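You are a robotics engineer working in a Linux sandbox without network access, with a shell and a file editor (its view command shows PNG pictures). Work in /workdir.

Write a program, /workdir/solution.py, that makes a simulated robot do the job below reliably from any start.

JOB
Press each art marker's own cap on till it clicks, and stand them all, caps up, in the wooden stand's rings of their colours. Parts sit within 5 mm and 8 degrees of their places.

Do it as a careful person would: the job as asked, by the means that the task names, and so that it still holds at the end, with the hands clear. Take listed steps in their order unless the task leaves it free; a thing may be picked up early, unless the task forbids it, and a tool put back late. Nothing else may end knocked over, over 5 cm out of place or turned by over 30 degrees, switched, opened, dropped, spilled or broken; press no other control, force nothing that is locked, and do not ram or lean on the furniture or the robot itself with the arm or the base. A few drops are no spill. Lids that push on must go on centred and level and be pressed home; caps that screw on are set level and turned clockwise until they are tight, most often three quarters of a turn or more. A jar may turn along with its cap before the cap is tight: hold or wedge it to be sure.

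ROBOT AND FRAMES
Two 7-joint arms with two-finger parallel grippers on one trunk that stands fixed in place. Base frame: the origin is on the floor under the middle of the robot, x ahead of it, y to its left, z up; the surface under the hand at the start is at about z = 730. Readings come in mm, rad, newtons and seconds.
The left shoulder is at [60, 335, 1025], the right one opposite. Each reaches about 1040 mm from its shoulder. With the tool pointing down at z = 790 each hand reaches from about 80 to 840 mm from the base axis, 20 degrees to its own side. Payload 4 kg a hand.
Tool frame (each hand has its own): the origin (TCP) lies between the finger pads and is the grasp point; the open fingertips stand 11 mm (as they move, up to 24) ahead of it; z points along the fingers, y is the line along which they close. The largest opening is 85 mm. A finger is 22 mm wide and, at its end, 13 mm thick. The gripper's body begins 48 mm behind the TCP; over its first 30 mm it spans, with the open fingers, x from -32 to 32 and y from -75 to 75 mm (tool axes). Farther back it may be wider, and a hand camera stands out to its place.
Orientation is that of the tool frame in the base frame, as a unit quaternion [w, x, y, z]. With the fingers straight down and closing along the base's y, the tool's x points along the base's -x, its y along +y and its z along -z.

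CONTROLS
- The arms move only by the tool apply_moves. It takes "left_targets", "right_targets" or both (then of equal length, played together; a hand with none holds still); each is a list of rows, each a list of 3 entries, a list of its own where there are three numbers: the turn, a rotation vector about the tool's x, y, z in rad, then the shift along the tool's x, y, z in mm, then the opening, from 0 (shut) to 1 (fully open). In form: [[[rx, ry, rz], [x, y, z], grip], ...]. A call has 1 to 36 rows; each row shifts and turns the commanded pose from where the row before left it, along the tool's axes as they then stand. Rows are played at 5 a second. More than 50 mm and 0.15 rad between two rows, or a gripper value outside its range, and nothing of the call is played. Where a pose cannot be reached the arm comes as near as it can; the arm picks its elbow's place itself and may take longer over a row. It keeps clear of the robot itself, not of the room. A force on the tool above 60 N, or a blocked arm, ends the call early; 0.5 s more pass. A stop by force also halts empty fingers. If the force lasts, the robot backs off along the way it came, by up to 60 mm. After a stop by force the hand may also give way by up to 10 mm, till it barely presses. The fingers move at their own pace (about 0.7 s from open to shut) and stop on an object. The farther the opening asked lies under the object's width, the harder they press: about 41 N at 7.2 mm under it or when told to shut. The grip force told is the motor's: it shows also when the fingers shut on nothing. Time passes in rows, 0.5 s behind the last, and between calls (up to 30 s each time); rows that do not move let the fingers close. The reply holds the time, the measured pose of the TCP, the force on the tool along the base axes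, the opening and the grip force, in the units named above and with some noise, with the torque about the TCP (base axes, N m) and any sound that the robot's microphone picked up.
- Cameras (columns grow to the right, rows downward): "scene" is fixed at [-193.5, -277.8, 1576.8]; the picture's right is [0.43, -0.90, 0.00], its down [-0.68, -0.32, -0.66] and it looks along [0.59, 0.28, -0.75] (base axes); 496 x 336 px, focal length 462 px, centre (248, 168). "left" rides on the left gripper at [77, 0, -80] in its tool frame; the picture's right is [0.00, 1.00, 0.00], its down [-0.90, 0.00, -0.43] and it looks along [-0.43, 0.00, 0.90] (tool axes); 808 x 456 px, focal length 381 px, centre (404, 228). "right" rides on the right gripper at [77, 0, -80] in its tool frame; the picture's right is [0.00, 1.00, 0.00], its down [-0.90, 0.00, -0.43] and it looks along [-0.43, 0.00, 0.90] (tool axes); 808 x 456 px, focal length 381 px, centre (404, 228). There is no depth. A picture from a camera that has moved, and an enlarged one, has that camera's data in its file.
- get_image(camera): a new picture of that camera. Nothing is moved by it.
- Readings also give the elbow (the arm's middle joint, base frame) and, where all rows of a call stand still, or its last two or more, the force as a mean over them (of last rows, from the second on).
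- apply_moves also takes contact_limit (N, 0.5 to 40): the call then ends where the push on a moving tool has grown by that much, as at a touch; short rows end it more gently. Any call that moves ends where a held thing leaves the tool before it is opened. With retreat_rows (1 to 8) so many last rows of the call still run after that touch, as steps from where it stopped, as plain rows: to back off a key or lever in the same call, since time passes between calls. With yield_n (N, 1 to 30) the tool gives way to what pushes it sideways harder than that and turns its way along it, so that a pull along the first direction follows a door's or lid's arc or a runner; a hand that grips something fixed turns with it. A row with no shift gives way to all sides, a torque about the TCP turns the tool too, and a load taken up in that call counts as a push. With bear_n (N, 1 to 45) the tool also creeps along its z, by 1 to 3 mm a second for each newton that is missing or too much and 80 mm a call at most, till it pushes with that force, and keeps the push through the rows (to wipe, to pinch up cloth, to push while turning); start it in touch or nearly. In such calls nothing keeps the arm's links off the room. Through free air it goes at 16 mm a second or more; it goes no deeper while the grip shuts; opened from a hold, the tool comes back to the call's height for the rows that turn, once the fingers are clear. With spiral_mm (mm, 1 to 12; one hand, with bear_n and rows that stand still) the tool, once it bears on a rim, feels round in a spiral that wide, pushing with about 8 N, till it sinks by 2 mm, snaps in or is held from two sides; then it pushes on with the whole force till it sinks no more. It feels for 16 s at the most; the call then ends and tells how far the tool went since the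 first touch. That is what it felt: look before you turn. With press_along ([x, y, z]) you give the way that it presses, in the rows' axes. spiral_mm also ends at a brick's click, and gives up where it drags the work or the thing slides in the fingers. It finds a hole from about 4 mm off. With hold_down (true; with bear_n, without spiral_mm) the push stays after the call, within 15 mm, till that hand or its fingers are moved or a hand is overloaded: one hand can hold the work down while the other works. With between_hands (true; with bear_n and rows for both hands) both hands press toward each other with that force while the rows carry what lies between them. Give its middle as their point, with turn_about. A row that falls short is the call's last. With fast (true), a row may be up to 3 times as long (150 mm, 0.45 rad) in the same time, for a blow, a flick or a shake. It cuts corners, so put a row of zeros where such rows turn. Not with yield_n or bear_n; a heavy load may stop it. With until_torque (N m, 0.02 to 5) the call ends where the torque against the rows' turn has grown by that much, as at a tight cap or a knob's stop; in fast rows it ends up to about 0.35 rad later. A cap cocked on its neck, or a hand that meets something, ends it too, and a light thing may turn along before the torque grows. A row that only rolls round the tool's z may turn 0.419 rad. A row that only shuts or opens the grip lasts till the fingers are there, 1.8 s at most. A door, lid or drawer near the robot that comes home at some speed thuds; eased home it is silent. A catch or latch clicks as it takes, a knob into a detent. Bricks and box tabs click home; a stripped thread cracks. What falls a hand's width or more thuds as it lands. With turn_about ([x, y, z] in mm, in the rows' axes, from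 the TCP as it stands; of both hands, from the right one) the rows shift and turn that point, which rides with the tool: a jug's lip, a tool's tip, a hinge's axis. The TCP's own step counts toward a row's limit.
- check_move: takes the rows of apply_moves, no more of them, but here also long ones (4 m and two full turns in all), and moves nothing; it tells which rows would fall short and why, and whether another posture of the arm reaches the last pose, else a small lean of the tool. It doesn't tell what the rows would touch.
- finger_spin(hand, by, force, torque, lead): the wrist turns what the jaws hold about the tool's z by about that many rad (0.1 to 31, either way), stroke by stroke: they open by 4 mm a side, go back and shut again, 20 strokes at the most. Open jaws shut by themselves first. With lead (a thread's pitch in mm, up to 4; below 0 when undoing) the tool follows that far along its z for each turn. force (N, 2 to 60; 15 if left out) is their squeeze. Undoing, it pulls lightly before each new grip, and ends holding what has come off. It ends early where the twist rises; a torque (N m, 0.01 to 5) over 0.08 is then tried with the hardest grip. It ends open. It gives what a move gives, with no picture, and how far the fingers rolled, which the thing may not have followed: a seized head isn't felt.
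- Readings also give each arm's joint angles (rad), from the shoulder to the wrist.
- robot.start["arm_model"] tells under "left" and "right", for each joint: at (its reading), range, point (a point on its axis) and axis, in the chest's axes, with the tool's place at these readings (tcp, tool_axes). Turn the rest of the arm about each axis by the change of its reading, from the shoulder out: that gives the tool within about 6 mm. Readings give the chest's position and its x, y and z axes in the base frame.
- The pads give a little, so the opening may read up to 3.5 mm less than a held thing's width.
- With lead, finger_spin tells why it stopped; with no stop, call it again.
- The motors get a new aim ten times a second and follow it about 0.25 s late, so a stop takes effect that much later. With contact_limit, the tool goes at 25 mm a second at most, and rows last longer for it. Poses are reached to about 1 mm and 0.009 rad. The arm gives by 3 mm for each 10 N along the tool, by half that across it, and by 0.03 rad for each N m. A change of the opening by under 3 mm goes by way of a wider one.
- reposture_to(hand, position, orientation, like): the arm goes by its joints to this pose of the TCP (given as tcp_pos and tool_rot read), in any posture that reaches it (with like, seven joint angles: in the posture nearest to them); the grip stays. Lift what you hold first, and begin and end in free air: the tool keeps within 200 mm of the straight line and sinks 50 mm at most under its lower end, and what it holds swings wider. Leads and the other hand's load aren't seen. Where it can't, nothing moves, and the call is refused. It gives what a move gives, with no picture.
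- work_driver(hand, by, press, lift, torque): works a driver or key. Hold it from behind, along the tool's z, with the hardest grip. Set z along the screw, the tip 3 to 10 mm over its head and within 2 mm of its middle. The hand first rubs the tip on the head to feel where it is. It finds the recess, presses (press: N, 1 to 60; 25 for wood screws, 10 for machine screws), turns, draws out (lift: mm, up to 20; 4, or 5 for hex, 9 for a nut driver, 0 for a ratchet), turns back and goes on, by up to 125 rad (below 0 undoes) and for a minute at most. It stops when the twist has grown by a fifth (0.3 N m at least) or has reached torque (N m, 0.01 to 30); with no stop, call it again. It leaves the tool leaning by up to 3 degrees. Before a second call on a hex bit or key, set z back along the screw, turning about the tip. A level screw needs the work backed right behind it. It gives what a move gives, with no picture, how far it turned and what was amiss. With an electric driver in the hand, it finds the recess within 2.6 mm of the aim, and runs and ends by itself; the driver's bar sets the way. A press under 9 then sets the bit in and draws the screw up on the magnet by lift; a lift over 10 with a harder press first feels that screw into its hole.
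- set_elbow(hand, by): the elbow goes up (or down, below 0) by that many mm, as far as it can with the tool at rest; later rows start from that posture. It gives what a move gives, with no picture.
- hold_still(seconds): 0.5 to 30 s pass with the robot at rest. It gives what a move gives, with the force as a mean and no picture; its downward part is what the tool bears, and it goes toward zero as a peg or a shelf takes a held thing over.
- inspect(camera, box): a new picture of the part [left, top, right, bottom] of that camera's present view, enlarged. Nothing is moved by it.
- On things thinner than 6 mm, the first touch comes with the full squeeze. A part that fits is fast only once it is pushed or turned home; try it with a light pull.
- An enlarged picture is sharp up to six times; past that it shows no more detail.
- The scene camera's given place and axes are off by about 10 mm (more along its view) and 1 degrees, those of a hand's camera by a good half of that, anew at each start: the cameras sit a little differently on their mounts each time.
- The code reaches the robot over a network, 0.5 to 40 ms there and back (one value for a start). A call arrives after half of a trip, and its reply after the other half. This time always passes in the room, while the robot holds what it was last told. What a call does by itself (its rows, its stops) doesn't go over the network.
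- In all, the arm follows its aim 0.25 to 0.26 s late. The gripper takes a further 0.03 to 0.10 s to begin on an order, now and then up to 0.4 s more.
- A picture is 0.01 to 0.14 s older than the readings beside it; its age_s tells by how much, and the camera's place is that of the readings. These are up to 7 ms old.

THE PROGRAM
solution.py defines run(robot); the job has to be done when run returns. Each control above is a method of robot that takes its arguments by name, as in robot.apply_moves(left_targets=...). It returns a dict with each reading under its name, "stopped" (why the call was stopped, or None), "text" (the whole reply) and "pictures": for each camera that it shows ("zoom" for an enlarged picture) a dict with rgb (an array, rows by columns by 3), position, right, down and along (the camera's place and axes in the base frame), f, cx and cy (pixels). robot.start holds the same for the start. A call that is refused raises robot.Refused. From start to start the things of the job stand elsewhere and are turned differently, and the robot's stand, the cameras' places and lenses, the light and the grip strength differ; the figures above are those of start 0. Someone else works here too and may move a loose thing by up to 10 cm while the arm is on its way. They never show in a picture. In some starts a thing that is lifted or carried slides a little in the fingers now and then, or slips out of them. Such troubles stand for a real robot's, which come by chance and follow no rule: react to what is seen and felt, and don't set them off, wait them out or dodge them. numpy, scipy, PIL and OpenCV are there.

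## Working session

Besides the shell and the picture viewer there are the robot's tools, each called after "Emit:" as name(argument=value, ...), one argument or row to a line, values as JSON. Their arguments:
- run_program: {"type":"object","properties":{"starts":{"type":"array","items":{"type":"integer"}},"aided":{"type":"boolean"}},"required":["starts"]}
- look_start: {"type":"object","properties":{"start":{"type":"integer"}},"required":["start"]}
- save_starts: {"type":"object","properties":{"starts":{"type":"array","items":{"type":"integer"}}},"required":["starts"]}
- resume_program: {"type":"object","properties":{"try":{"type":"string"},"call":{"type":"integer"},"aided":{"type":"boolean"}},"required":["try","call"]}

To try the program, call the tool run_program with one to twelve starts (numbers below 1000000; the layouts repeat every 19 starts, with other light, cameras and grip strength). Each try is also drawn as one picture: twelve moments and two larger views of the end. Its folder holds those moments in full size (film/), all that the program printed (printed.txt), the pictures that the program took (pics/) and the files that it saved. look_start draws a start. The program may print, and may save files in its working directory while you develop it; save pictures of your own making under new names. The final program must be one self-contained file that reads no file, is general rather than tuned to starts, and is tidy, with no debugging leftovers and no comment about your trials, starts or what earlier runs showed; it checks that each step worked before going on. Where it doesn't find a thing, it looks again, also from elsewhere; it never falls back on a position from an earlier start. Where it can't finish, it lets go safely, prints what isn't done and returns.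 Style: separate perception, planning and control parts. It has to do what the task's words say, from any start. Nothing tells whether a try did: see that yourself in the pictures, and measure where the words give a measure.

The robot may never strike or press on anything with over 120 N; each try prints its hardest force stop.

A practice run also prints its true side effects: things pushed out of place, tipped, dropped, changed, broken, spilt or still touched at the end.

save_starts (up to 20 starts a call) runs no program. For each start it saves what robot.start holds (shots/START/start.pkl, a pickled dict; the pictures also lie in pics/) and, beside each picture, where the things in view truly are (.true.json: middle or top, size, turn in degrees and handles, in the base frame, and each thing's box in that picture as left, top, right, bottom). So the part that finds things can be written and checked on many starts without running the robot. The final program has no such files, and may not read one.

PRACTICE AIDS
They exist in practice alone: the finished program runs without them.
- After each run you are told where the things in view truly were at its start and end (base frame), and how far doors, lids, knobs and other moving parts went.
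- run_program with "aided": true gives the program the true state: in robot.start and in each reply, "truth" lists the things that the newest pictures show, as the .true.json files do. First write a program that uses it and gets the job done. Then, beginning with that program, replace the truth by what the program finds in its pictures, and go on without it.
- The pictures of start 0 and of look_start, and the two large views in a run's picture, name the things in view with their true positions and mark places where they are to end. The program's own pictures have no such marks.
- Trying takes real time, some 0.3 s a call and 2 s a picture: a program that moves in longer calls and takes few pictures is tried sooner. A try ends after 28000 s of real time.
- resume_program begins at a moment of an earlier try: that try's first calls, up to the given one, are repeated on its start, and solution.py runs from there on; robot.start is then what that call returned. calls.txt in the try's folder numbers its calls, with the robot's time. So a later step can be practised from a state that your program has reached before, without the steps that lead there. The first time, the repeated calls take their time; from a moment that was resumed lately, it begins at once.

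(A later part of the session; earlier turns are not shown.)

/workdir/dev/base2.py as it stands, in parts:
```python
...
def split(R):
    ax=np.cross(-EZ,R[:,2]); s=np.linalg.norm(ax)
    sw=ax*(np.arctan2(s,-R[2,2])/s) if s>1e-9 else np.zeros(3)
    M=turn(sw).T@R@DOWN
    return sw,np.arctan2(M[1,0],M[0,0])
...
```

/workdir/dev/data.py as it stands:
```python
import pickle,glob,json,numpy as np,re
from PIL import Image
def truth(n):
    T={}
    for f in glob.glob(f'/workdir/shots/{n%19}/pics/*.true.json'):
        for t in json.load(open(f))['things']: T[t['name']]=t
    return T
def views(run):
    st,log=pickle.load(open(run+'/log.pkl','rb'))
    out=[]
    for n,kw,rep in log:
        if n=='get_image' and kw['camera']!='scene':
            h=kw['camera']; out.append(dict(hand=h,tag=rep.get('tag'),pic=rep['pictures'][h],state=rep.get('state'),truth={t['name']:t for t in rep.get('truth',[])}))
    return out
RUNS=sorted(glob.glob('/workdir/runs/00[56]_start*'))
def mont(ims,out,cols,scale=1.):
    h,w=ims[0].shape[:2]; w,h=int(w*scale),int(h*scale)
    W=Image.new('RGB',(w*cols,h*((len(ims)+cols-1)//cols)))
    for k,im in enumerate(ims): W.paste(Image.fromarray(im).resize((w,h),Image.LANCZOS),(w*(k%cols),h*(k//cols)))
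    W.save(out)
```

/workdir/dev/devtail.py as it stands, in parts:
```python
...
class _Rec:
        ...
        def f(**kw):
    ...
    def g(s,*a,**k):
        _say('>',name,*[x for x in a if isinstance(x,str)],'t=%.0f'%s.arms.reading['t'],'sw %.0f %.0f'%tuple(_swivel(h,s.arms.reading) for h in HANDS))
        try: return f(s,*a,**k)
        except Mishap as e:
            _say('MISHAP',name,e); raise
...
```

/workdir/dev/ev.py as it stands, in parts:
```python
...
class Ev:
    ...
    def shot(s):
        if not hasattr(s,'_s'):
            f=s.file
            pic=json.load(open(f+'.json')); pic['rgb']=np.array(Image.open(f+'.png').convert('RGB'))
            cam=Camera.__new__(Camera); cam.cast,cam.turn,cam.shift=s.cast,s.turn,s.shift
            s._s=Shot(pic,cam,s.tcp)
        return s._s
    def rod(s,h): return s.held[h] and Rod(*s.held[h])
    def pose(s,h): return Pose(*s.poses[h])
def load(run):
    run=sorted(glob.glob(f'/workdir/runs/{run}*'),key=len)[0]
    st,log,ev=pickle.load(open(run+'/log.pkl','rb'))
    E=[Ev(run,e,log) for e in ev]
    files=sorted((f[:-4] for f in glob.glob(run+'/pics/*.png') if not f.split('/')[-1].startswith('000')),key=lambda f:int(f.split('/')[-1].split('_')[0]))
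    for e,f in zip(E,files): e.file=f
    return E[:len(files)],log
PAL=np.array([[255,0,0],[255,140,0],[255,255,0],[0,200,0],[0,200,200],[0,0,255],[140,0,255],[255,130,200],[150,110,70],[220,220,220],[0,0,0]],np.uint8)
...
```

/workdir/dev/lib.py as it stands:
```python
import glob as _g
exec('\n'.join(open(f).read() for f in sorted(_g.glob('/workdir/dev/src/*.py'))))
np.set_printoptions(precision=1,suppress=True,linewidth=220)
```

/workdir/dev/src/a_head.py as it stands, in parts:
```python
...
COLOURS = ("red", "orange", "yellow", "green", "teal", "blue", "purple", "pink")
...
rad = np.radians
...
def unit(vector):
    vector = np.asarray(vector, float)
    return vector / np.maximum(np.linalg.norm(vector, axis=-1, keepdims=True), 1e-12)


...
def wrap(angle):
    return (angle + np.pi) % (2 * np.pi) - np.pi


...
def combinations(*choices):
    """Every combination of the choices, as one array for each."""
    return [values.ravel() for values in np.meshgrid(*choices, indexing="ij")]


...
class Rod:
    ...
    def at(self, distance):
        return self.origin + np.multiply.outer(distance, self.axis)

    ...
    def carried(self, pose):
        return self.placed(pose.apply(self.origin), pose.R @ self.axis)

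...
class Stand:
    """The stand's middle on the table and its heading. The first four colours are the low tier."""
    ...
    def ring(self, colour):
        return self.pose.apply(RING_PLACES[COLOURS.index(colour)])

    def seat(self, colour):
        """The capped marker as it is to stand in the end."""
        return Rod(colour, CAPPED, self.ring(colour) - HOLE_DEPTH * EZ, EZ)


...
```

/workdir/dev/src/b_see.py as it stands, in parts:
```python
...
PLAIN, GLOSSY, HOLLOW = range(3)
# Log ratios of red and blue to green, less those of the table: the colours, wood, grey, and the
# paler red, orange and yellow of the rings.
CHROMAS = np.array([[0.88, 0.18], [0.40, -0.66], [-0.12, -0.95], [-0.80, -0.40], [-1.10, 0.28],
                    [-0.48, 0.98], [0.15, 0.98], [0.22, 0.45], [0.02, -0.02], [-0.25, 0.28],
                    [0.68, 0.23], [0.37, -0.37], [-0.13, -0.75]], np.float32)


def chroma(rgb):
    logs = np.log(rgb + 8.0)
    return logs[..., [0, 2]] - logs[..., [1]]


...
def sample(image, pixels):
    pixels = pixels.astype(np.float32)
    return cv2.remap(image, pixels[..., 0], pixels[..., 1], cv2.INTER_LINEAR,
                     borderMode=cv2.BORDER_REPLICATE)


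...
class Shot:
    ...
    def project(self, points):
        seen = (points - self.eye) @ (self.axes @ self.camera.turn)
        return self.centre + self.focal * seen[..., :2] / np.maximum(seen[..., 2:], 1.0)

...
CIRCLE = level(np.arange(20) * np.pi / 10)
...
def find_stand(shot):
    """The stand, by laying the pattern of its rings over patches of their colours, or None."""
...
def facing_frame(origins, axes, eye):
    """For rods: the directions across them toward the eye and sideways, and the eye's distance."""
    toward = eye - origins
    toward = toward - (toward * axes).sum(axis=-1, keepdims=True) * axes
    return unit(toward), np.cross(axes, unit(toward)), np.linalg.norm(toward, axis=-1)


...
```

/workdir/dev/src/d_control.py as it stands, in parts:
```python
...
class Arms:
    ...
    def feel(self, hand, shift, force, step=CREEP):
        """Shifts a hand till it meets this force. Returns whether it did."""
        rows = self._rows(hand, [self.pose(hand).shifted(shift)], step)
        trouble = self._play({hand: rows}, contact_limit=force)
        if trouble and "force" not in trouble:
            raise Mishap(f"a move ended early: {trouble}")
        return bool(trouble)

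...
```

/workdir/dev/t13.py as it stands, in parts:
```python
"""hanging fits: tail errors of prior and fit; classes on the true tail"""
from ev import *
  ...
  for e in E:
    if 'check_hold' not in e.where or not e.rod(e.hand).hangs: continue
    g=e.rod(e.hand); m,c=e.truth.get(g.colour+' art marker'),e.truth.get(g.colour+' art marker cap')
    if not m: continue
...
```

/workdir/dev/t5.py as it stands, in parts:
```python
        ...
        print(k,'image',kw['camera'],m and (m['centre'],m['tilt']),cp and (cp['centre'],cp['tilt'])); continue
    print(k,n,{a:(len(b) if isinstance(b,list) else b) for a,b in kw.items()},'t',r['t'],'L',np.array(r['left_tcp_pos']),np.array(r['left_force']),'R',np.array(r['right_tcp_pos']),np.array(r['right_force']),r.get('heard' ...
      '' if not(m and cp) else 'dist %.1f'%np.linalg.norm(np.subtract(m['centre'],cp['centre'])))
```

```bash
cd /workdir/dev; sed -n 200,212p src/b_see.py; head -c 6000 /workdir/runs/010_start19/trace.txt
```

```text
            - (within == own).mean(axis=-1)).clip(0)


def refine_stand(shot, stand):
    def moved(change):
        return Stand(stand.x + change[0], stand.y + change[1], stand.heading + change[2])

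    change = fit_outlines(lambda change: [(shot, stand_outline(moved(change)))],
                          (5, 5, 0.1), (7, 3))
    return moved(change)


def find_stand(shot):
[0] > survey t=0 sw 24 16
[23] > finish yellow t=46 sw 27 16
[23] > fetch yellow marker t=46 sw 27 16
[32]    !! apply_moves ["stopped in row 10 (left hand): the force on the tool changed by as much as was asked; the commanded pose now lies on the row's line, as far along as the tool got"]
[32]    feel left True went 24.2 of 27.0 z 754.6 F [-0.6  0.2  0.3] tip None
[35]    held marker mid [ 1.1 -0.  16.6] d [ 0.3 -0.7 -1. ] daxis [ 0.  -0.9 -0.2] score 0.79
[35] > fetch yellow cap t=72 sw 32 27
[42]    !! apply_moves ["stopped in row 10 (right hand): the force on the tool changed by as much as was asked; the commanded pose now lies on the row's line, as far along as the tool got"]
[42]    feel right True went 23.2 of 27.0 z 756.0 F [-0.5 -0.1  0.5] tip None
[45]    held cap mid [-0.1  0.  18.1] d [ 0.7 -0.7 -0.1] daxis [0.  0.8 0.1] score 0.87
[45] > press_cap t=86 sw 33 33
[51]    held marker mid [ 1.3 -0.  16.6] d [ 0.2 -0.   0. ] daxis [-0.   0.8  0. ] score 0.68
[52]    held cap mid [ 0.5 -0.  17.5] d [ 0.6 -0.1 -0.6] daxis [-0.   0.3 -0.1] score 0.96
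[52]    offered dnib [-1.3 -0.5  0.7] score 0.49
[55]    !! apply_moves ['heard: snap', "stopped in row 19 (right hand): the force on the tool changed by as much as was asked; the commanded pose now lies on the row's line, as far along as the tool got"]
[55]    feel right True went 46.7 of 55.0 z 965.8 F [0.7 0.1 0.1] tip [ 332.4 -237.6  944. ]
[57] > hand_over t=108 sw 40 64
[61]    held capped marker mid [ 5.  -0.3 17.2] d [ 1.  -0.9 -0.1] daxis [ 0.   0.5 -0.2] score 0.87
[64]    feel right False went 32.4 of 32.0 z 1027.2 F [ 0.6 -0.3 -0.3] tip None
[67] > stand_up t=125 sw 75 39
[73]    held capped marker mid [ 4.   0.  76.9] d [0.4 0.8 1.7] daxis [ 0.   0.4 -0. ] score 0.90
[77]    !! apply_moves ["stopped in row 17 (right hand): the force on the tool changed by as much as was asked; the commanded pose now lies on the row's line, as far along as the tool got"]
[77]    feel right True went 42.9 of 66.0 z 884.8 F [-0.6 -0.4  1.1] tip [412.6  -1.2 736.9]
[80]    standing yellow dtop [-0.5  1.8  0.3] score 0.77
[80] > finish green t=148 sw 29 43
[80] > fetch green marker t=148 sw 29 43
[80] > search green marker t=148 sw 29 43
[94]    !! apply_moves ["stopped in row 10 (left hand): the force on the tool changed by as much as was asked; the commanded pose now lies on the row's line, as far along as the tool got"]
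[94]    feel left True went 23.7 of 27.0 z 756.1 F [0.  0.  0.7] tip None
[97]    held marker mid [ 1.5 -0.1 18.2] d [ 0.8 -0.3 -1. ] daxis [0.  0.  0.1] score 0.91
[97] > fetch green cap t=171 sw 34 21
[104]    !! apply_moves ["stopped in row 9 (right hand): the force on the tool changed by as much as was asked; the commanded pose now lies on the row's line, as far along as the tool got"]
[104]    feel right True went 23.8 of 27.0 z 759.0 F [-0.4 -0.4  0.6] tip None
[107]    held cap mid [ 1.1  0.  22.9] d [-0.  -2.  -0.2] daxis [-0.2  0.4 -0.8] score 0.78
[107] > press_cap t=184 sw 34 28
[113]    held marker mid [ 2.1 -0.  19.2] d [0.6 0.1 0.9] daxis [-0.   1.8 -0. ] score 0.75
[114]    held cap mid [ 1.2 -0.1 22.7] d [ 0.2 -0.1 -0.3] daxis [ 0.1 -0.   0.3] score 0.93
[114]    offered dnib [-2.3 -0.6  0.4] score 0.49
[116]    !! apply_moves ['heard: snap', "stopped in row 19 (right hand): the force on the tool changed by as much as was asked; the commanded pose now lies on the row's line, as far along as the tool got"]
[116]    feel right True went 46.2 of 55.0 z 966.6 F [-0.6 -2.1  0. ] tip [ 334.4 -237.5  941.4]
[118] > hand_over t=207 sw 36 42
[123]    held capped marker mid [ 4.6  0.1 19.6] d [ 0.8 -0.1  0.5] daxis [ 0.  -0.2  0.1] score 0.78
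[126]    feel right False went 31.7 of 32.0 z 1024.6 F [0.2 0.7 0.1] tip None
[129] > stand_up t=226 sw 64 51
[135]    held capped marker mid [ 4.6 -0.1 77.7] d [ 0.1 -0.1  2.3] daxis [ 0.2  0.3 -0. ] score 0.67
[139]    !! apply_moves ["stopped in row 18 (right hand): the force on the tool changed by as much as was asked; the commanded pose now lies on the row's line, as far along as the tool got"]
[139]    feel right True went 44.2 of 66.0 z 884.8 F [-0.2 -1.3  0.8] tip [414.5  42.6 736.1]
[142]    standing green dtop [0.1 1.3 0.1] score 0.35
[142] > finish red t=248 sw 29 49
[142] > fetch red marker t=248 sw 29 49
[150]    !! apply_moves ["stopped in row 10 (left hand): the force on the tool changed by as much as was asked; the commanded pose now lies on the row's line, as far along as the tool got"]
[150]    feel left True went 23.3 of 27.0 z 754.2 F [-0.4  1.   0.5] tip None
[153]    held marker mid [ 0.9 -0.  16.5] d [-0.2  0.4 -0.3] daxis [0.  0.  0.4] score 0.80
[153] > fetch red cap t=265 sw 35 27
[160]    !! apply_moves ["stopped in row 10 (right hand): the force on the tool changed by as much as was asked; the commanded pose now lies on the row's line, as far along as the tool got"]
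[160]    feel right True went 23.8 of 27.0 z 757.1 F [-1.2 -0.2  0.9] tip None
[163]    held cap mid [-0.8 -0.  18.8] d [-0.2 -0.3  0.1] daxis [-0.   1.6 -0.3] score 1.00
[163] > press_cap t=279 sw 35 30
[169]    held marker mid [ 0.6  0.  17.9] d [-0.3  0.   1.3] daxis [0.  1.9 0.1] score 0.59
[170]    held cap mid [-1.  -0.  17.6] d [-0.2 -0.  -1.2] daxis [-0.   0.1 -0.1] score 1.00
[170]    offered dnib [-1.5 -0.2 -0.1] score 0.49
[175]    !! apply_moves ['heard: snap', "stopped in row 19 (right hand): the force on the tool changed by as much as was asked; the commanded pose now lies on the row's line, as far along as the tool got"]
[175]    feel right True went 45.2 of 55.0 z 962.7 F [-0.9 -0.7 -1.2] tip [ 329.7 -236.9  942. ]
[177] > hand_over t=304 sw 37 98
[182]    held capped marker mid [ 4.4  0.1 18.8] d [1.4 0.2 0.8] daxis [-0.  -0.9 -0. ] score 0.91
[185]    feel right False went 31.3 of 32.0 z 1024.8 F [-0.1 -0.9 -0.4] tip None
[188] > stand_up t=322 sw 71 54
[193]    held capped marker mid [ 4.7 -0.4 77.8] d [ 1.1 -1.3  3. ] daxis [ 0.2  0.8 -0. ] score 0.83
[200]    !! apply_move
```

```bash
cd /workdir/dev; time python t13.py 009_start0 009_start13 009_start6 010_start1 010_start16 010_start18 010_start19
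```

```text
start0 142 yellow first tilt 5 prior [ 1.2 -2.1 -0.8] fit [2.2 0.2 1. ] sc 1.00
start0 144 yellow again tilt 7 prior [ 1.1 -0.6  3.4] fit [ 1.4 -0.6  3.1] sc 0.68
start13 79 red    first tilt 4 prior [-0.2  0.6  9.3] fit [-0.1  1.1  1.9] sc 0.40
start13 81 red    again tilt 5 prior [-1.6  0.4 14.6] fit [0.9 0.3 4.4] sc 0.54
start13 142 orange first tilt 5 prior [ 0.7 -1.1  7.3] fit [ 0.5 -0.9  2.5] sc 0.91
start13 144 orange again tilt 3 prior [-2.1 -1.2 17.7] fit [-2.  -0.4 17.7] sc 0.34
start6 87 red    first tilt 5 prior [ 0.8 -1.2 -1.6] fit [ 1.9 -1.1  0.7] sc 0.62
start6 89 red    again tilt 6 prior [ 1.7 -0.   3. ] fit [ 2.  -0.1  3.1] sc 0.60
start6 155 orange first tilt 5 prior [ 1.9 -1.1 -1. ] fit [ 2.3 -0.1  1.5] sc 0.91
start6 157 orange again tilt 7 prior [ 2.3 -0.8 -0.6] fit [ 8.2 -2.8  1.9] sc 0.55
start1 77 red    first tilt 19 prior [ 3.2  0.3 -1.8] fit [1.6 0.8 1.9] sc 0.81
start1 139 orange first tilt 12 prior [ 0.3 -2.1 -0.9] fit [0.6 0.  0.5] sc 0.91
start1 203 yellow first tilt 5 prior [ 1.  -0.5 -0.8] fit [1.3 1.4 1.4] sc 1.00
start1 258 green  first tilt 5 prior [ 2.5  0.6 -0.9] fit [2.7 0.4 1.4] sc 0.81
start1 318 teal   first tilt 12 prior [ 1.5 -1.7 -0.9] fit [ 1.6 -0.2  1.2] sc 0.73
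start1 378 blue   first tilt 5 prior [-0.1 -1.5  0.1] fit [ 4.1 -1.3 -8.7] sc 0.42
start1 391 blue   again tilt 8 prior [12.2  1.5 -9.1] fit None None
start1 394 blue   again tilt 8 prior [12.   0.3 -8.4] fit [  1.8   1.5 -10.5] sc 0.16
start1 450 purple first tilt 5 prior [ 0.7 -1.4  0.1] fit [ 1.2 -0.6  1.6] sc 0.33
start1 504 pink   first tilt 5 prior [ 1.3 -0.  -0.1] fit [2.6 0.7 1.9] sc 0.54
start16 74 red    first tilt 6 prior [ 0.5  1.4 -0.8] fit [0.7 1.2 1.5] sc 0.83
start16 137 orange first tilt 5 prior [ 3.1 -1.9 -1.9] fit [ 1.8 -0.8  1.1] sc 0.86
start16 196 yellow first tilt 5 prior [ 1.4 -1.9 -0.2] fit [ 1.7 -0.3  1.6] sc 0.99
start16 256 green  first tilt 5 prior [ 0.4 -0.6 -0.8] fit [ 1.2 -0.3  1.1] sc 0.65
start16 317 teal   first tilt 5 prior [ 0.2  0.9 -0.2] fit [0.7 2.4 1.9] sc 0.23
start16 376 blue   first tilt 5 prior [ 0.7 -1.7 -1.3] fit [-17.8   0.2   0.4] sc 0.16
start16 386 blue   again tilt -3 prior [-50.4   1.4   9.3] fit [-31.1   2.    7.7] sc 0.12
start16 397 blue   again tilt 5 prior [-35.4   0.8   9.9] fit [ 2.6 -1.3 -0.9] sc 0.66
start16 472 purple first tilt 5 prior [ 0.8 -1.6 -1.3] fit [ 1.  -0.1  1.2] sc 0.33
start16 530 pink   first tilt 5 prior [ 1.1  0.4 -0.7] fit [5.2 0.5 1.5] sc 0.91
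start18 78 red    first tilt 5 prior [ 1.7 -0.5 -0.3] fit [1.6 1.7 1.2] sc 0.42
start18 137 orange first tilt 5 prior [1.1 1.  0. ] fit [1.3 0.7 1.8] sc 0.73
start18 196 yellow first tilt 5 prior [ 1.3 -0.4 -0.7] fit [2.  2.  1.7] sc 0.65
start18 256 green  first tilt 5 prior [ 0.1 -0.4  0.1] fit [ 0.9 -0.6  1.8] sc 0.54
start18 313 teal   first tilt 5 prior [ 0.1  0.1 -0.7] fit [-0.1  1.3  1.7] sc 0.30
start18 394 blue   first tilt 5 prior [ 1.6  0.  -0.1] fit None None
start18 397 blue   again tilt 5 prior [-0.1 -0.5 -0.4] fit None None
start18 400 blue   again tilt 5 prior [-0.9  0.3 -0.3] fit None None
start18 403 blue   again tilt 5 prior [ 0.4 -0.6 -0.2] fit None None
start18 406 blue   again tilt 5 prior [ 1.4 -0.7 -0.7] fit None None
start19 73 yellow first tilt 5 prior [ 1.8 -1.3 -0.8] fit [ 2.7 -0.5  0.8] sc 0.90
start19 135 green  first tilt 5 prior [ 2.4  0.1 -0.6] fit [ 3.  -0.3  1.7] sc 0.67
start19 193 red    first tilt 5 prior [-1.4  2.7 -2. ] fit [0.7 1.1 0.9] sc 0.83
start19 253 orange first tilt 5 prior [-0.5  0.4 -0.1] fit [-0.2 -0.2  2.2] sc 0.84
start19 308 teal   first tilt 5 prior [ 2.1  0.8 -1.2] fit [ 2.4 -0.2  1.1] sc 0.44
start19 366 blue   first tilt 5 prior [ 1.2  0.2 -0.2] fit [ 0.1 -1.4  1.7] sc 0.33
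start19 429 purple first tilt 5 prior [ 1.   0.3 -0.1] fit [ 0.9 -1.9  1.2] sc 0.37
start19 505 pink   first tilt 4 prior [-0.5 -0.9 -0.4] fit [1.7 0.  1.8] sc 0.66
red     [93  1  0  0  0  0  0  2  2  3  0  0]
orange  [  0 100   0   0   0   0   0   0   0   0   0   0]
yellow  [  0   0 100   0   0   0   0   0   0   0   0   0]
green   [  0   0   0 100   0   0   0   0   0   0   0   0]
teal    [ 0  0  0  0 85  0  0  0  0 12  2  0]
blue    [ 0  0  0  0  0 45 45  1  0  0  9  0]
purple  [  0   0   0   0   0   0 100   0   0   0   0   0]
pink    [  0   0   0   0   0   0   0 100   0   0   0   0]
real	0m28.355s
user	0m27.937s
sys	0m0.488s
```

```bash
cd /workdir/dev; cat > t14.py <<'E'
from ev import *
import sys
ims=[]; cache={}
for a in sys.argv[1:]:
    run,c=a.split(':')
    if run not in cache: cache[run]=load(run)[0]
    e=min(cache[run],key=lambda e:abs(e.call-int(c))); g=e.rod('right').carried(e.shot.tool)
    near,aside,_=facing_frame(g.origin,g.axis,e.shot.eye)
    print(a,g.colour,'lean %.0f'%np.degrees(np.arccos(g.axis[2])),'near',near.round(2),'view %.0f'%np.degrees(np.arccos(unit(e.shot.eye-g.origin)@g.axis)))
    for st,r in ((8,7.6),(18,7.6),(50,7.6),(95,7.6),(106,8.9)):
        px=e.shot.project(g.at(st)+r*near+np.array([-3,0,3.])[:,None]*aside)
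        rgb=sample(e.shot.rgb,px[None])[0].mean(0)
        print('   ',st,rgb.round(),np.round(chroma(rgb)-e.cast,2).tolist())
    u,v=e.shot.project(g.at(60)).astype(int)
    im=e.shot.rgb.astype(np.uint8)[max(v-130,0):max(v-130,0)+260,u-70:u+70]
    ims.append(cv2.resize(im,None,fx=2,fy=2,interpolation=cv2.INTER_CUBIC))
mont(ims,'m.png',5,1)
E
python t14.py 010_start1:318 010_start16:317 010_start18:313 010_start1:378 010_start16:376 010_start18:394 010_start19:366 010_start1:450 010_start16:472 010_start16:530
```

```text
010_start1:318 teal lean 4 near [-0.9  0.3 -0.1] view 27
    8 [ 55. 109. 100.] [-0.8600000143051147, 0.2199999988079071]
    18 [ 51. 109. 102.] [-0.9200000166893005, 0.23000000417232513]
    50 [ 44. 108. 102.] [-1.0399999618530273, 0.23000000417232513]
    95 [33. 96. 91.] [-1.159999966621399, 0.23999999463558197]
    106 [39. 90. 83.] [-0.9700000286102295, 0.2199999988079071]
010_start16:317 teal lean 1 near [-0.5  0.9 -0. ] view 22
    8 [57. 93. 84.] [-0.6800000071525574, 0.2199999988079071]
    18 [54. 92. 83.] [-0.699999988079071, 0.2199999988079071]
    50 [45. 88. 79.] [-0.8199999928474426, 0.20999999344348907]
    95 [35. 83. 74.] [-0.9800000190734863, 0.20999999344348907]
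    106 [45. 85. 76.] [-0.7900000214576721, 0.20999999344348907]
010_start18:313 teal lean 0 near [0. 1. 0.] view 21
    8 [59. 94. 85.] [-0.6899999976158142, 0.20000000298023224]
    18 [55. 92. 84.] [-0.7400000095367432, 0.20000000298023224]
    50 [51. 89. 83.] [-0.7799999713897705, 0.20999999344348907]
    95 [34. 83. 78.] [-1.0499999523162842, 0.23000000417232513]
    106 [41. 80. 74.] [-0.8600000143051147, 0.20000000298023224]
010_start1:378 blue lean 4 near [-1.   0.3 -0.1] view 24
    8 [ 64.  60. 106.] [-0.18000000715255737, 0.8199999928474426]
    18 [ 62.  60. 107.] [-0.20000000298023224, 0.8299999833106995]
    50 [ 53.  53. 107.] [-0.23999999463558197, 0.9300000071525574]
    95 [ 39.  45. 100.] [-0.3499999940395355, 1.0199999809265137]
    106 [48. 46. 88.] [-0.20000000298023224, 0.8799999952316284]
010_start16:376 blue lean 0 near [-0.5  0.9  0. ] view 23
    8 [56. 50. 81.] [-0.12999999523162842, 0.7300000190734863]
    18 [56. 50. 81.] [-0.12999999523162842, 0.7400000095367432]
    50 [47. 44. 78.] [-0.17000000178813934, 0.8199999928474426]
    95 [36. 38. 78.] [-0.27000001072883606, 0.9300000071525574]
    106 [45. 44. 78.] [-0.1899999976158142, 0.8299999833106995]
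010_start18:394 blue lean 0 near [-0.7  0.8 -0. ] view 21
    8 [58. 50. 77.] [-0.14000000059604645, 0.6600000262260437]
    18 [55. 47. 78.] [-0.14000000059604645, 0.7200000286102295]
    50 [47. 42. 78.] [-0.1899999976158142, 0.8199999928474426]
    95 [36. 35. 76.] [-0.25999999046325684, 0.949999988079071]
    106 [44. 40. 74.] [-0.1899999976158142, 0.8199999928474426]
010_start19:366 blue lean 0 near [-0.  1.  0.] view 22
    8 [ 66.  64. 109.] [-0.20999999344348907, 0.7900000214576721]
    18 [ 65.  61. 107.] [-0.18000000715255737, 0.8199999928474426]
    50 [ 55.  55. 106.] [-0.23999999463558197, 0.8999999761581421]
    95 [ 44.  48. 102.] [-0.3199999928474426, 0.9700000286102295]
    106 [54. 53. 98.] [-0.20999999344348907, 0.8600000143051147]
010_start1:450 purple lean 0 near [-0.9  0.3 -0. ] view 23
    8 [86. 51. 94.] [0.2199999988079071, 0.8399999737739563]
    18 [83. 48. 94.] [0.23999999463558197, 0.8899999856948853]
    50 [79. 44. 95.] [0.2800000011920929, 0.9800000190734863]
    95 [73. 37. 93.] [0.3499999940395355, 1.100000023841858]
    106 [71. 39. 80.] [0.2800000011920929, 0.9200000166893005]
010_start16:472 purple lean 0 near [ 0.1  1.  -0. ] view 23
    8 [75. 46. 79.] [0.20999999344348907, 0.800000011920929]
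    18 [74. 45. 79.] [0.20000000298023224, 0.800000011920929]
    50 [70. 40. 79.] [0.25999999046325684, 0.8999999761581421]
    95 [60. 31. 69.] [0.3199999928474426, 0.9800000190734863]
    106 [62. 36. 67.] [0.23999999463558197, 0.8500000238418579]
010_start16:530 pink lean 0 near [-0.5  0.9 -0. ] view 23
    8 [124.  69.  79.] [0.3100000023841858, 0.4300000071525574]
    18 [124.  70.  80.] [0.30000001192092896, 0.4300000071525574]
    50 [122.  66.  78.] [0.33000001311302185, 0.46000000834465027]
    95 [118.  63.  77.] [0.3400000035762787, 0.47999998927116394]
    106 [116.  63.  75.] [0.3199999928474426, 0.46000000834465027]
```

View /workdir/dev/m.png

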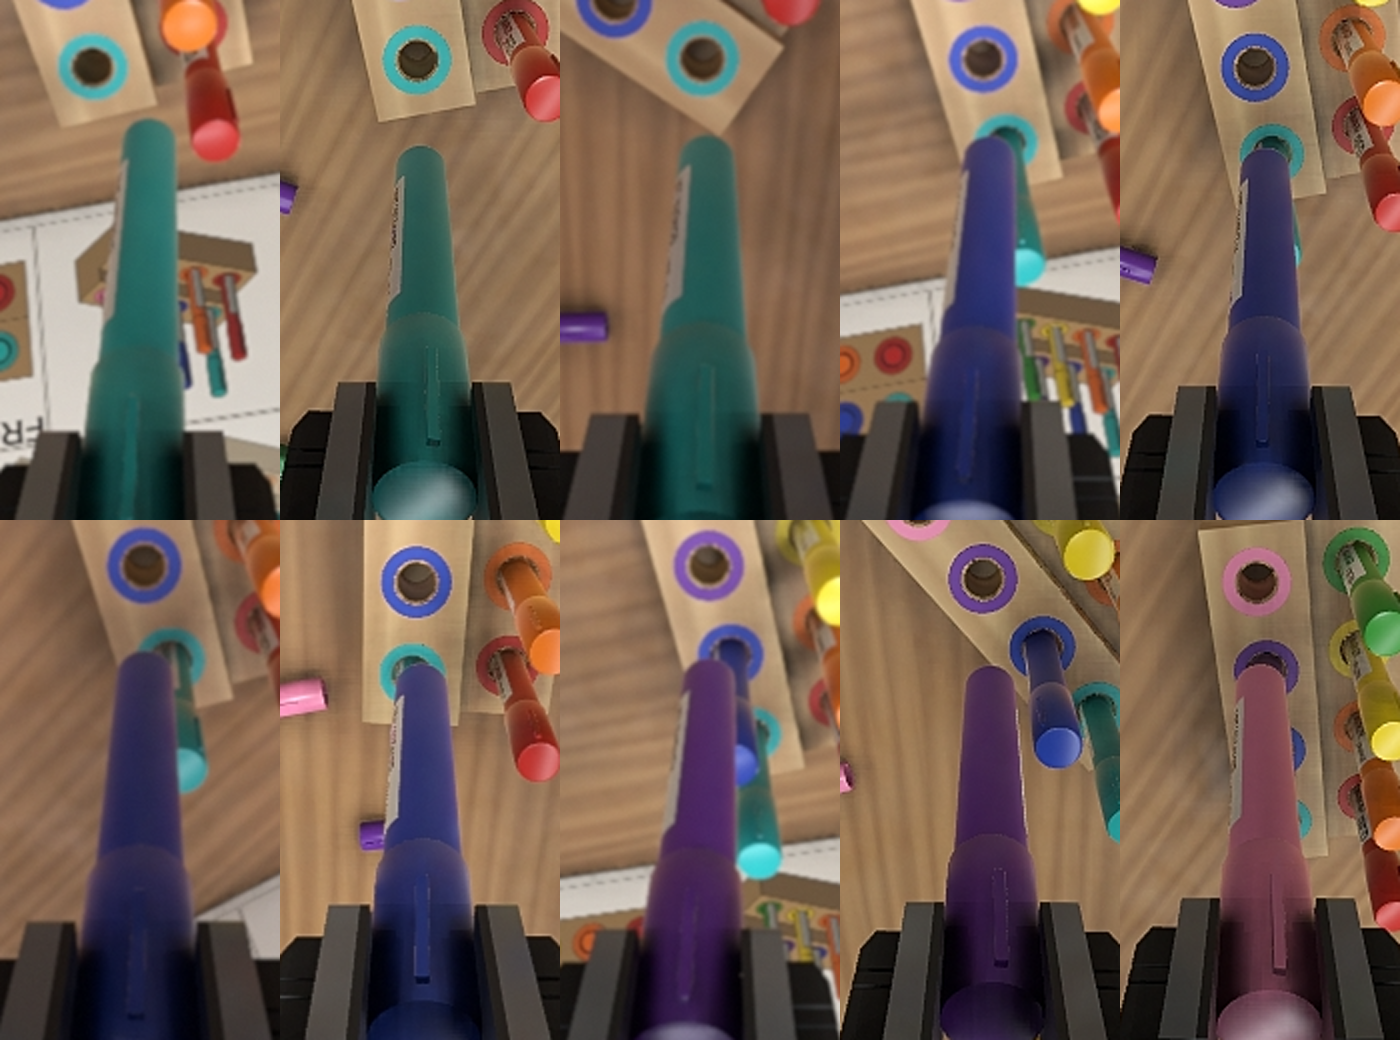

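```bash
cd /workdir/dev; cat > t15.py <<'E'
"""believed against true tail-to-ring offsets at the last look before insertion"""
from ev import *
import sys
rows=[]
for run in sys.argv[1:]:
  E,log=load(run)
  for e in E:
    if e.where[-1]!='stand_up' or not e.rod('right'): continue
    g=e.rod('right'); m,c=e.truth.get(g.colour+' art marker'),e.truth.get(g.colour+' art marker cap')
    st=[t for n,t in e.truth.items() if 'stand' in n]
    if not(m and c and st): print(run,e.call,'no truth',bool(m),bool(c),bool(st)); continue
    ax=unit(np.subtract(c['centre'],m['centre'])); tail=m['centre']-67*ax
    seen=find_stand(e.shot) or Stand(*e.stand)
    h=rad(st[0]['turn']); h=h+np.round(wrap(seen.heading-h)/(np.pi/2))*np.pi/2
    ts=Stand(*st[0]['centre'][:2],h)
    gw=g.carried(e.pose('right')); R=e.shot.tool.R
    et=(gw.origin-tail)@R; er=(seen.ring(g.colour)-ts.ring(g.colour))@R
    nxt=[r for n,kw,r in log[e.call:e.call+8] if 'contact_limit' in kw][:1]
    z=nxt and nxt[0]['right_tcp_pos'][2]-ts.ring(g.colour)[2]
    print(run[4:],e.call,g.colour.ljust(6),'tail err',et[:2],'ring err',er[:2],'rel',(et-er)[:2],'lean %.1f'%np.degrees(np.arccos(ax[2])),'z %.0f'%z); rows.append(np.r_[et[:2],er[:2],(et-er)[:2]])
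rows=np.array(rows); rows=rows[np.abs(rows).max(1)<6]; print(rows.mean(0).round(2).tolist(),rows.std(0).round(2).tolist())
E
python - <<'E'
from ev import *
E,log=load('010_start19'); print([t for n,t in E[10].truth.items() if 'stand' in n])
E
python t15.py 010_start1 010_start16 010_start18 010_start19
```

```text
[{'name': 'marker stand', 'centre': [388.0, -24.0, 761.0], 'size': [184.0, 96.0, 62.0], 'yaw': 88.0, 'tilt': 0, 'foot_top_z': [730.0, 792.0]}]Traceback (most recent call last):
  File "/workdir/dev/t15.py", line 14, in <module>
    h=rad(st[0]['turn']); h=h+np.round(wrap(seen.heading-h)/(np.pi/2))*np.pi/2
          ~~~~~^^^^^^^^
KeyError: 'turn'
```

```bash
cd /workdir/dev; sed -i "s/st\[0\]\['turn'\]/st[0]['yaw']/" t15.py; python t15.py 010_start1 010_start16 010_start18 010_start19
```

```text
start1 79 red    tail err [1.8 1.8] ring err [0.6 0.5] rel [1.2 1.3] lean 2.4 z 110
start1 141 orange tail err [1.5 1. ] ring err [0.7 0.6] rel [0.9 0.4] lean 1.5 z 108
start1 205 yellow tail err [ 0.8 -0.6] ring err [0.3 0.6] rel [ 0.5 -1.2] lean 1.1 z 109
start1 260 green  tail err [1.6 0.6] ring err [-0.   0.5] rel [1.7 0. ] lean 1.5 z 110
start1 320 teal   tail err [0.2 1.3] ring err [-0.2  0.1] rel [0.4 1.2] lean 1.1 z 109
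start1 380 blue   tail err [ 4.6 -1.2] ring err [0.6 0.4] rel [ 4.  -1.7] lean 3.2 z 145
start1 396 blue   tail err [2.6 2.7] ring err [0.  0.8] rel [2.6 1.9] lean 3.0 z 109
start1 452 purple tail err [0.5 0.2] ring err [-0.3  0.5] rel [ 0.7 -0.3] lean 0.0 z 110
010_start1 506 no truth True False True
start16 76 red    tail err [1.  0.1] ring err [0.6 0.1] rel [0.4 0. ] lean 1.1 z 112
start16 139 orange tail err [ 1.9 -0.9] ring err [ 0.3 -0.2] rel [ 1.6 -0.7] lean 1.1 z 109
start16 198 yellow tail err [ 1.9 -0.3] ring err [ 0.5 -0.4] rel [1.4 0.1] lean 1.1 z 108
start16 258 green  tail err [2.2 0.8] ring err [-0.4 -0.3] rel [2.5 1.1] lean 1.5 z 111
start16 319 teal   tail err [2.5 2.2] ring err [0.5 0. ] rel [2.  2.1] lean 2.1 z 110
start16 378 blue   tail err [-17.5   0.4] ring err [0.4 0.2] rel [-17.9   0.2] lean 7.1 z 148
start16 388 blue   tail err [-31.5   2.9] ring err [ 0.3 -0.1] rel [-31.8   3. ] lean 14.7 z 144
start16 399 blue   tail err [2.2 0.6] ring err [-0.1  0.8] rel [ 2.4 -0.2] lean 0.0 z 109
start16 474 purple tail err [ 2.5 -1.1] ring err [0.3 0.7] rel [ 2.2 -1.8] lean 1.1 z 110
start16 532 pink   tail err [ 4.1 -0.2] ring err [-0.5  0.2] rel [ 4.6 -0.4] lean 2.4 z 144
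start18 80 red    tail err [1.2 0.7] ring err [ 0.1 -0.7] rel [1.2 1.3] lean 1.1 z 111
start18 139 orange tail err [1.7 1.1] ring err [ 0.1 -0.2] rel [1.6 1.3] lean 1.1 z 109
start18 198 yellow tail err [ 1.5 -0.3] ring err [ 0.2 -0.1] rel [ 1.4 -0.3] lean 1.5 z 111
start18 258 green  tail err [1.1 0.6] ring err [-0.1  0.3] rel [1.2 0.3] lean 1.1 z 109
start18 315 teal   tail err [1.  0.3] ring err [-0.4 -0.5] rel [1.4 0.8] lean 1.1 z 111
start19 75 yellow tail err [3.4 0.2] ring err [0.4 0.1] rel [3.1 0.1] lean 2.1 z 111
start19 137 green  tail err [1.5 0.3] ring err [0.4 0.3] rel [1.2 0. ] lean 1.1 z 111
start19 195 red    tail err [ 1.1 -0.5] ring err [0.6 0.2] rel [ 0.4 -0.7] lean 1.1 z 112
start19 255 orange tail err [ 1.9 -0.4] ring err [0.2 0. ] rel [ 1.7 -0.4] lean 1.5 z 109
start19 310 teal   tail err [ 1.  -0.5] ring err [ 0.7 -0.2] rel [ 0.2 -0.3] lean 1.1 z 111
start19 368 blue   tail err [-1.2 -1.8] ring err [ 0.7 -0. ] rel [-1.9 -1.8] lean 1.1 z 110
start19 431 purple tail err [ 2.3 -0.2] ring err [ 0.1 -0. ] rel [ 2.1 -0.2] lean 1.1 z 111
010_start19 507 no truth True False True
[1.73, 0.23, 0.21, 0.15, 1.53, 0.07] [1.13, 1.0, 0.36, 0.39, 1.22, 1.02]
```

```bash
cd /workdir/dev; python - <<'E'
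from ev import *
rows=[]
for run in '010_start1 010_start16 010_start18 010_start19'.split():
  E,log=load(run)
  for e in E:
    if e.where[-1]!='stand_up' or not e.rod('right'): continue
    g=e.rod('right'); m,c=e.truth.get(g.colour+' art marker'),e.truth.get(g.colour+' art marker cap')
    if not(m and c): continue
    gw=g.carried(e.pose('right')); R=e.shot.tool.R
    rows.append(np.r_[(gw.at(67)-m['centre'])@R,(gw.at(121)-c['centre'])@R,m['tilt']])
rows=np.array(rows); rows=rows[np.abs(rows[:,:6]).max(1)<5]; print(rows.mean(0).round(2).tolist(),rows.std(0).round(2).tolist()); print(rows[:,6]); print(c,m)
E
```

```text
[0.28, -0.01, 1.44, -0.78, -0.18, 1.57, 0.27] [0.56, 0.41, 0.63, 0.67, 0.39, 0.66, 0.52]
[1. 0. 0. 0. 0. 0. 0. 0. 0. 0. 0. 1. 0. 2. 0. 0. 1. 0. 0. 0. 0. 0. 0. 0. 1. 1.]
None {'name': 'pink art marker', 'centre': [366.0, 42.0, 887.0], 'size': [15.0, 15.0, 134.0], 'yaw': -90.0, 'tilt': 1, 'foot_top_z': [820.0, 954.0]}
```

```bash
cd /workdir/dev; cat > t16.py <<'E'
"""chroma scatter of upright markers, rings and lying things"""
from ev import *
import sys,collections
P=collections.defaultdict(list)
def add(key,shot,pts):
    px=shot.project(pts); ok=((px>3)&(px<shot.size-3)).all(1)
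    if ok.any():
        sm=cv2.GaussianBlur(shot.rgb,(0,0),0.8)
        P[key]+=list(chroma(sample(sm,px[ok][None])[0])-shot.camera.cast)
for run in sys.argv[1:]:
  E,log=load(run)
  for e in E:
    if e.where[-1]=='check_hold' and e.hand=='right' and e.rod('right').hangs:
        g=e.rod('right').carried(e.shot.tool); near,aside,_=facing_frame(g.origin,g.axis,e.shot.eye)
        st,an=combinations(np.array([6,10,14,18,92,96.]),rad([-55,-30,0,30,55]))
        add((g.colour,'hang'),e.shot,g.at(st)+7.6*(np.cos(an)[:,None]*near+np.sin(an)[:,None]*aside))
        s=Stand(*e.stand)
        add((g.colour,'ring'),e.shot,s.ring(g.colour)+13*CIRCLE)
    elif e.where[-1] in('inspect','stand_up') and not e.rod('right') and e.standing:
        s=Stand(*e.stand)
        for c in (e.standing if e.where[-1]=='inspect' else e.standing[-1:]):
            g=s.seat(c); near,aside,_=facing_frame(g.origin,g.axis,e.shot.eye)
            st,an=combinations(np.array([105,115,125,135.]),rad([-40,0,40]))
            add((c,'side'),e.shot,g.at(st)+8.9*(np.cos(an)[:,None]*near+np.sin(an)[:,None]*aside))
            add((c,'top'),e.shot,g.end+4*CIRCLE[::4])
    e.__dict__.pop('_s',None)
ims=[]
for tag in ('hang','ring','side','top'):
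    im=np.full((560,560,3),60,np.uint8); f=lambda p:(int(300+p[0]*200),int(280-p[1]*200))
    for k,c in enumerate(COLOURS):
        for p in P[c,tag]: cv2.circle(im,f(p),1,PAL[k].tolist(),-1)
        if P[c,tag]: print(tag,c,np.median(P[c,tag],0).round(2).tolist())
    for p in CHROMAS: cv2.drawMarker(im,f(p),(255,255,255),0,12,1)
    cv2.putText(im,tag,(4,22),0,0.7,(255,255,255),2); ims.append(im)
mont(ims,'m.png',2,1)
E
python t16.py 010_start1 010_start16 010_start18 010_start19 | paste - - - -
```

```text
hang red [0.6200000047683716, 0.009999999776482582]	hang orange [0.3799999952316284, -0.46000000834465027]	hang yellow [-0.05000000074505806, -0.9100000262260437]	hang green [-0.5600000023841858, -0.4399999976158142]
hang teal [-0.7300000190734863, 0.20000000298023224]	hang blue [-0.15000000596046448, 0.7200000286102295]	hang purple [0.1899999976158142, 0.7599999904632568]	hang pink [0.30000001192092896, 0.4300000071525574]
ring red [0.6299999952316284, 0.23000000417232513]	ring orange [0.3100000023841858, -0.27000001072883606]	ring yellow [-0.12999999523162842, -0.699999988079071]	ring green [-0.7900000214576721, -0.33000001311302185]
ring teal [-1.0800000429153442, 0.28999999165534973]	ring blue [-0.38999998569488525, 0.9399999976158142]	ring purple [0.17000000178813934, 1.0]	ring pink [0.20999999344348907, 0.5]
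side red [0.6600000262260437, -0.03999999910593033]	side orange [0.41999998688697815, -0.5699999928474426]	side yellow [-0.03999999910593033, -0.9800000190734863]	side green [-0.6200000047683716, -0.4699999988079071]
side teal [-0.7400000095367432, 0.20999999344348907]	side blue [-0.18000000715255737, 0.7900000214576721]	side purple [0.23000000417232513, 0.8199999928474426]	side pink [0.3199999928474426, 0.4399999976158142]
top red [0.75, 0.25999999046325684]	top orange [0.3100000023841858, -0.23000000417232513]	top yellow [-0.12999999523162842, -0.8100000023841858]	top green [-0.8799999952316284, -0.3400000035762787]
top teal [-1.2799999713897705, 0.30000001192092896]	top blue [-0.41999998688697815, 0.9300000071525574]	top purple [0.27000001072883606, 1.159999966621399]	top pink [0.20999999344348907, 0.5]
```

View /workdir/dev/m.png

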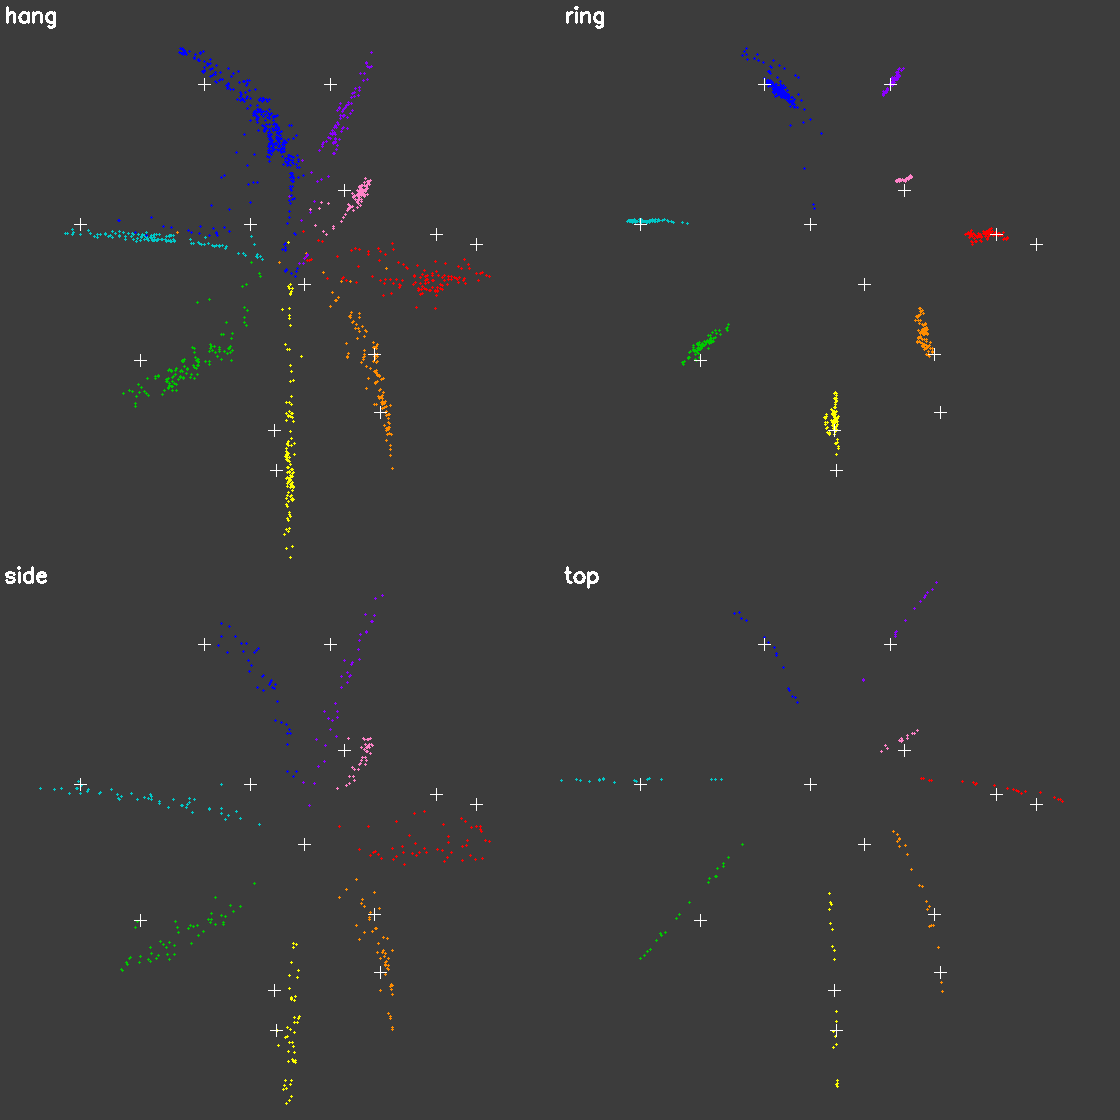

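```bash
cd /workdir/dev; cp -r src src_ctx3; cat t1.py | head -40; python - <<'E'
p='src/b_see.py'; s=open(p).read()
a=s.index('# Log ratios of red'); b=s.index('def chroma(')
s=s[:a]+'''# Log ratios of red and blue to green, less those of the table: the colours, wood, grey, and the
# colours again as they show on the paler rings and on upright markers, which mirror the table.
CHROMAS = np.array([[0.88, 0.18], [0.40, -0.66], [-0.12, -0.95], [-0.80, -0.40], [-1.10, 0.28],
                    [-0.48, 0.98], [0.20, 0.98], [0.22, 0.45], [0.02, -0.02], [-0.25, 0.28],
                    [0.66, 0.15], [0.37, -0.37], [-0.12, -0.73], [-0.55, -0.38], [-0.75, 0.21],
                    [-0.14, 0.68], [0.17, 0.74], [0.30, 0.50]], np.float32)


'''+s[b:]
open(p,'w').write(s)
E
python t13.py 010_start1 010_start16 010_start18 010_start19
```

```text
import time,sys
from data import *
src=open('src/a_head.py').read()+open('src/b_see.py').read(); exec(src)
np.set_printoptions(precision=1,suppress=True,linewidth=200)
ba=pickle.load(open('ba4.pkl','rb'))
for run in RUNS:
    n=int(run.split('start')[1]); T=truth(n); V=views(run)
    for h in HANDS:
        vs=[v for v in V if v['hand']==h and v['tag']!='narrow']
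        cam=Camera(vs[0]['pic']); S=[Shot(v['pic'],cam,v['state'][h+'_tcp_pos']) for v in vs]
        t=time.time(); ok=calibrate(cam,[S[0],S[1],S[-1]]); t=time.time()-t
        m=ba[run,1][3:11] if h=='left' else ba[run,1][11:19]
        print(n,h,ok,'%.1fs'%t,np.degrees(turn_vector(cam.turn)-m[:3]),cam.shift-m[3:6],end=' stand:')
        for s in S:
            st=find_stand(s); t=T['marker stand']
            print(None if st is None else np.array([st.x-t['centre'][0],st.y-t['centre'][1],np.degrees(wrap(st.heading-rad(t['yaw'])))]),end='')
        print()
        for s in (S[0],S[-1]):
            t0=time.time(); o=''
            for c in COLOURS:
                kind=MARKER if h=='left' else CAP
                r=find_lying(s,c,kind); t=T.get(c+' art marker'+(' cap' if kind==CAP else ''))
                if r is None: o+=' --'
                elif t is None: o+=' ?'
                else:
                    da=np.degrees(wrap(heading_of(r.axis)-rad(t['yaw']+90)))
                    if kind==CAP: da=(da+90)%180-90
                    o+=' %.0f,%.0f,%.0f'%(*(r.middle[:2]-t['centre'][:2]),da)
                if find_lying(s,c,CAPPED): o+='!CAPPED'
            print('     ',o,'%.1fs'%(time.time()-t0))
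start1 77 red    first tilt 19 prior [ 3.2  0.3 -1.8] fit [1.6 0.8 1.9] sc 0.72
start1 139 orange first tilt 12 prior [ 0.3 -2.1 -0.9] fit [0.3 0.  1.3] sc 0.91
start1 203 yellow first tilt 5 prior [ 1.  -0.5 -0.8] fit [1.3 1.4 1.3] sc 1.00
start1 258 green  first tilt 5 prior [ 2.5  0.6 -0.9] fit [2.7 0.5 1.3] sc 1.00
start1 318 teal   first tilt 12 prior [ 1.5 -1.7 -0.9] fit [ 1.8 -0.3  1. ] sc 0.81
start1 378 blue   first tilt 5 prior [-0.1 -1.5  0.1] fit [ 0.4 -0.   2.5] sc 0.91
start1 391 blue   again tilt 8 prior [12.2  1.5 -9.1] fit [ 5.2  1.1 -9.1] sc 0.91
start1 394 blue   again tilt 8 prior [12.   0.3 -8.4] fit [ 4.6 -0.2 -7.3] sc 0.78
start1 450 purple first tilt 5 prior [ 0.7 -1.4  0.1] fit [ 1.  -0.8  1.6] sc 0.82
start1 504 pink   first tilt 5 prior [ 1.3 -0.  -0.1] fit [2.  1.2 2.1] sc 0.60
start16 74 red    first tilt 6 prior [ 0.5  1.4 -0.8] fit [0.9 1.1 1.5] sc 0.92
start16 137 orange first tilt 5 prior [ 3.1 -1.9 -1.9] fit [ 1.8 -0.8  0.9] sc 0.86
start16 196 yellow first tilt 5 prior [ 1.4 -1.9 -0.2] fit [ 1.7 -0.3  1.7] sc 0.99
start16 256 green  first tilt 5 prior [ 0.4 -0.6 -0.8] fit [ 1.1 -0.3  1.2] sc 0.80
start16 317 teal   first tilt 5 prior [ 0.2  0.9 -0.2] fit [0.9 1.  2.1] sc 0.65
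start16 376 blue   first tilt 5 prior [ 0.7 -1.7 -1.3] fit [1.2 0.2 1.2] sc 0.80
start16 386 blue   again tilt -3 prior [-50.4   1.4   9.3] fit [-31.6   2.    7.7] sc 0.12
start16 397 blue   again tilt 5 prior [-35.4   0.8   9.9] fit [ 2.6 -1.6 -0.8] sc 0.73
start16 472 purple first tilt 5 prior [ 0.8 -1.6 -1.3] fit [0.8 0.4 1.8] sc 0.77
start16 530 pink   first tilt 5 prior [ 1.1  0.4 -0.7] fit [5.2 0.6 1.3] sc 0.91
start18 78 red    first tilt 5 prior [ 1.7 -0.5 -0.3] fit [1.7 1.7 1. ] sc 0.63
start18 137 orange first tilt 5 prior [1.1 1.  0. ] fit [1.3 0.6 1.8] sc 0.66
start18 196 yellow first tilt 5 prior [ 1.3 -0.4 -0.7] fit [2.1 2.  1.7] sc 0.65
start18 256 green  first tilt 5 prior [ 0.1 -0.4  0.1] fit [ 0.9 -0.6  1.7] sc 0.86
start18 313 teal   first tilt 5 prior [ 0.1  0.1 -0.7] fit [0.4 1.1 1.8] sc 0.66
start18 394 blue   first tilt 5 prior [ 1.6  0.  -0.1] fit [2.  0.7 1.9] sc 0.91
start18 397 blue   again tilt 5 prior [-0.1 -0.5 -0.4] fit [0.4 0.1 1.4] sc 0.91
start18 400 blue   again tilt 5 prior [-0.9  0.3 -0.3] fit [-0.5  0.8  1.8] sc 0.91
start18 403 blue   again tilt 5 prior [ 0.4 -0.6 -0.2] fit [ 0.9 -0.1  1.7] sc 0.91
start18 406 blue   again tilt 5 prior [ 1.4 -0.7 -0.7] fit [ 1.6 -0.1  1.5] sc 1.00
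start19 73 yellow first tilt 5 prior [ 1.8 -1.3 -0.8] fit [ 2.8 -0.6  0.7] sc 1.00
start19 135 green  first tilt 5 prior [ 2.4  0.1 -0.6] fit [ 3.  -0.3  1.6] sc 0.93
start19 193 red    first tilt 5 prior [-1.4  2.7 -2. ] fit [0.8 1.1 0.9] sc 0.74
start19 253 orange first tilt 5 prior [-0.5  0.4 -0.1] fit [-0.1 -0.2  2.2] sc 0.97
start19 308 teal   first tilt 5 prior [ 2.1  0.8 -1.2] fit [2.4 0.  1.3] sc 0.80
start19 366 blue   first tilt 5 prior [ 1.2  0.2 -0.2] fit [2.2 0.9 1.6] sc 0.74
start19 429 purple first tilt 5 prior [ 1.   0.3 -0.1] fit [ 2.  -0.4  1.2] sc 0.74
start19 505 pink   first tilt 4 prior [-0.5 -0.9 -0.4] fit [0.3 0.  2.2] sc 0.94
red     [89  0  0  0  0  0  0  3  2  6  0  0]
orange  [  0 100   0   0   0   0   0   0   0   0   0   0]
yellow  [  0   0 100   0   0   0   0   0   0   0   0   0]
green   [  0   0   0 100   0   0   0   0   0   0   0   0]
teal    [ 0  0  0  0 97  0  0  0  0  3  0  0]
blue    [  0   0   0   0   0 100   0   0   0   0   0   0]
purple  [  0   0   0   0   0   0 100   0   0   0   0   0]
pink    [  0   0   0   0   0   0   0 100   0   0   0   0]
```

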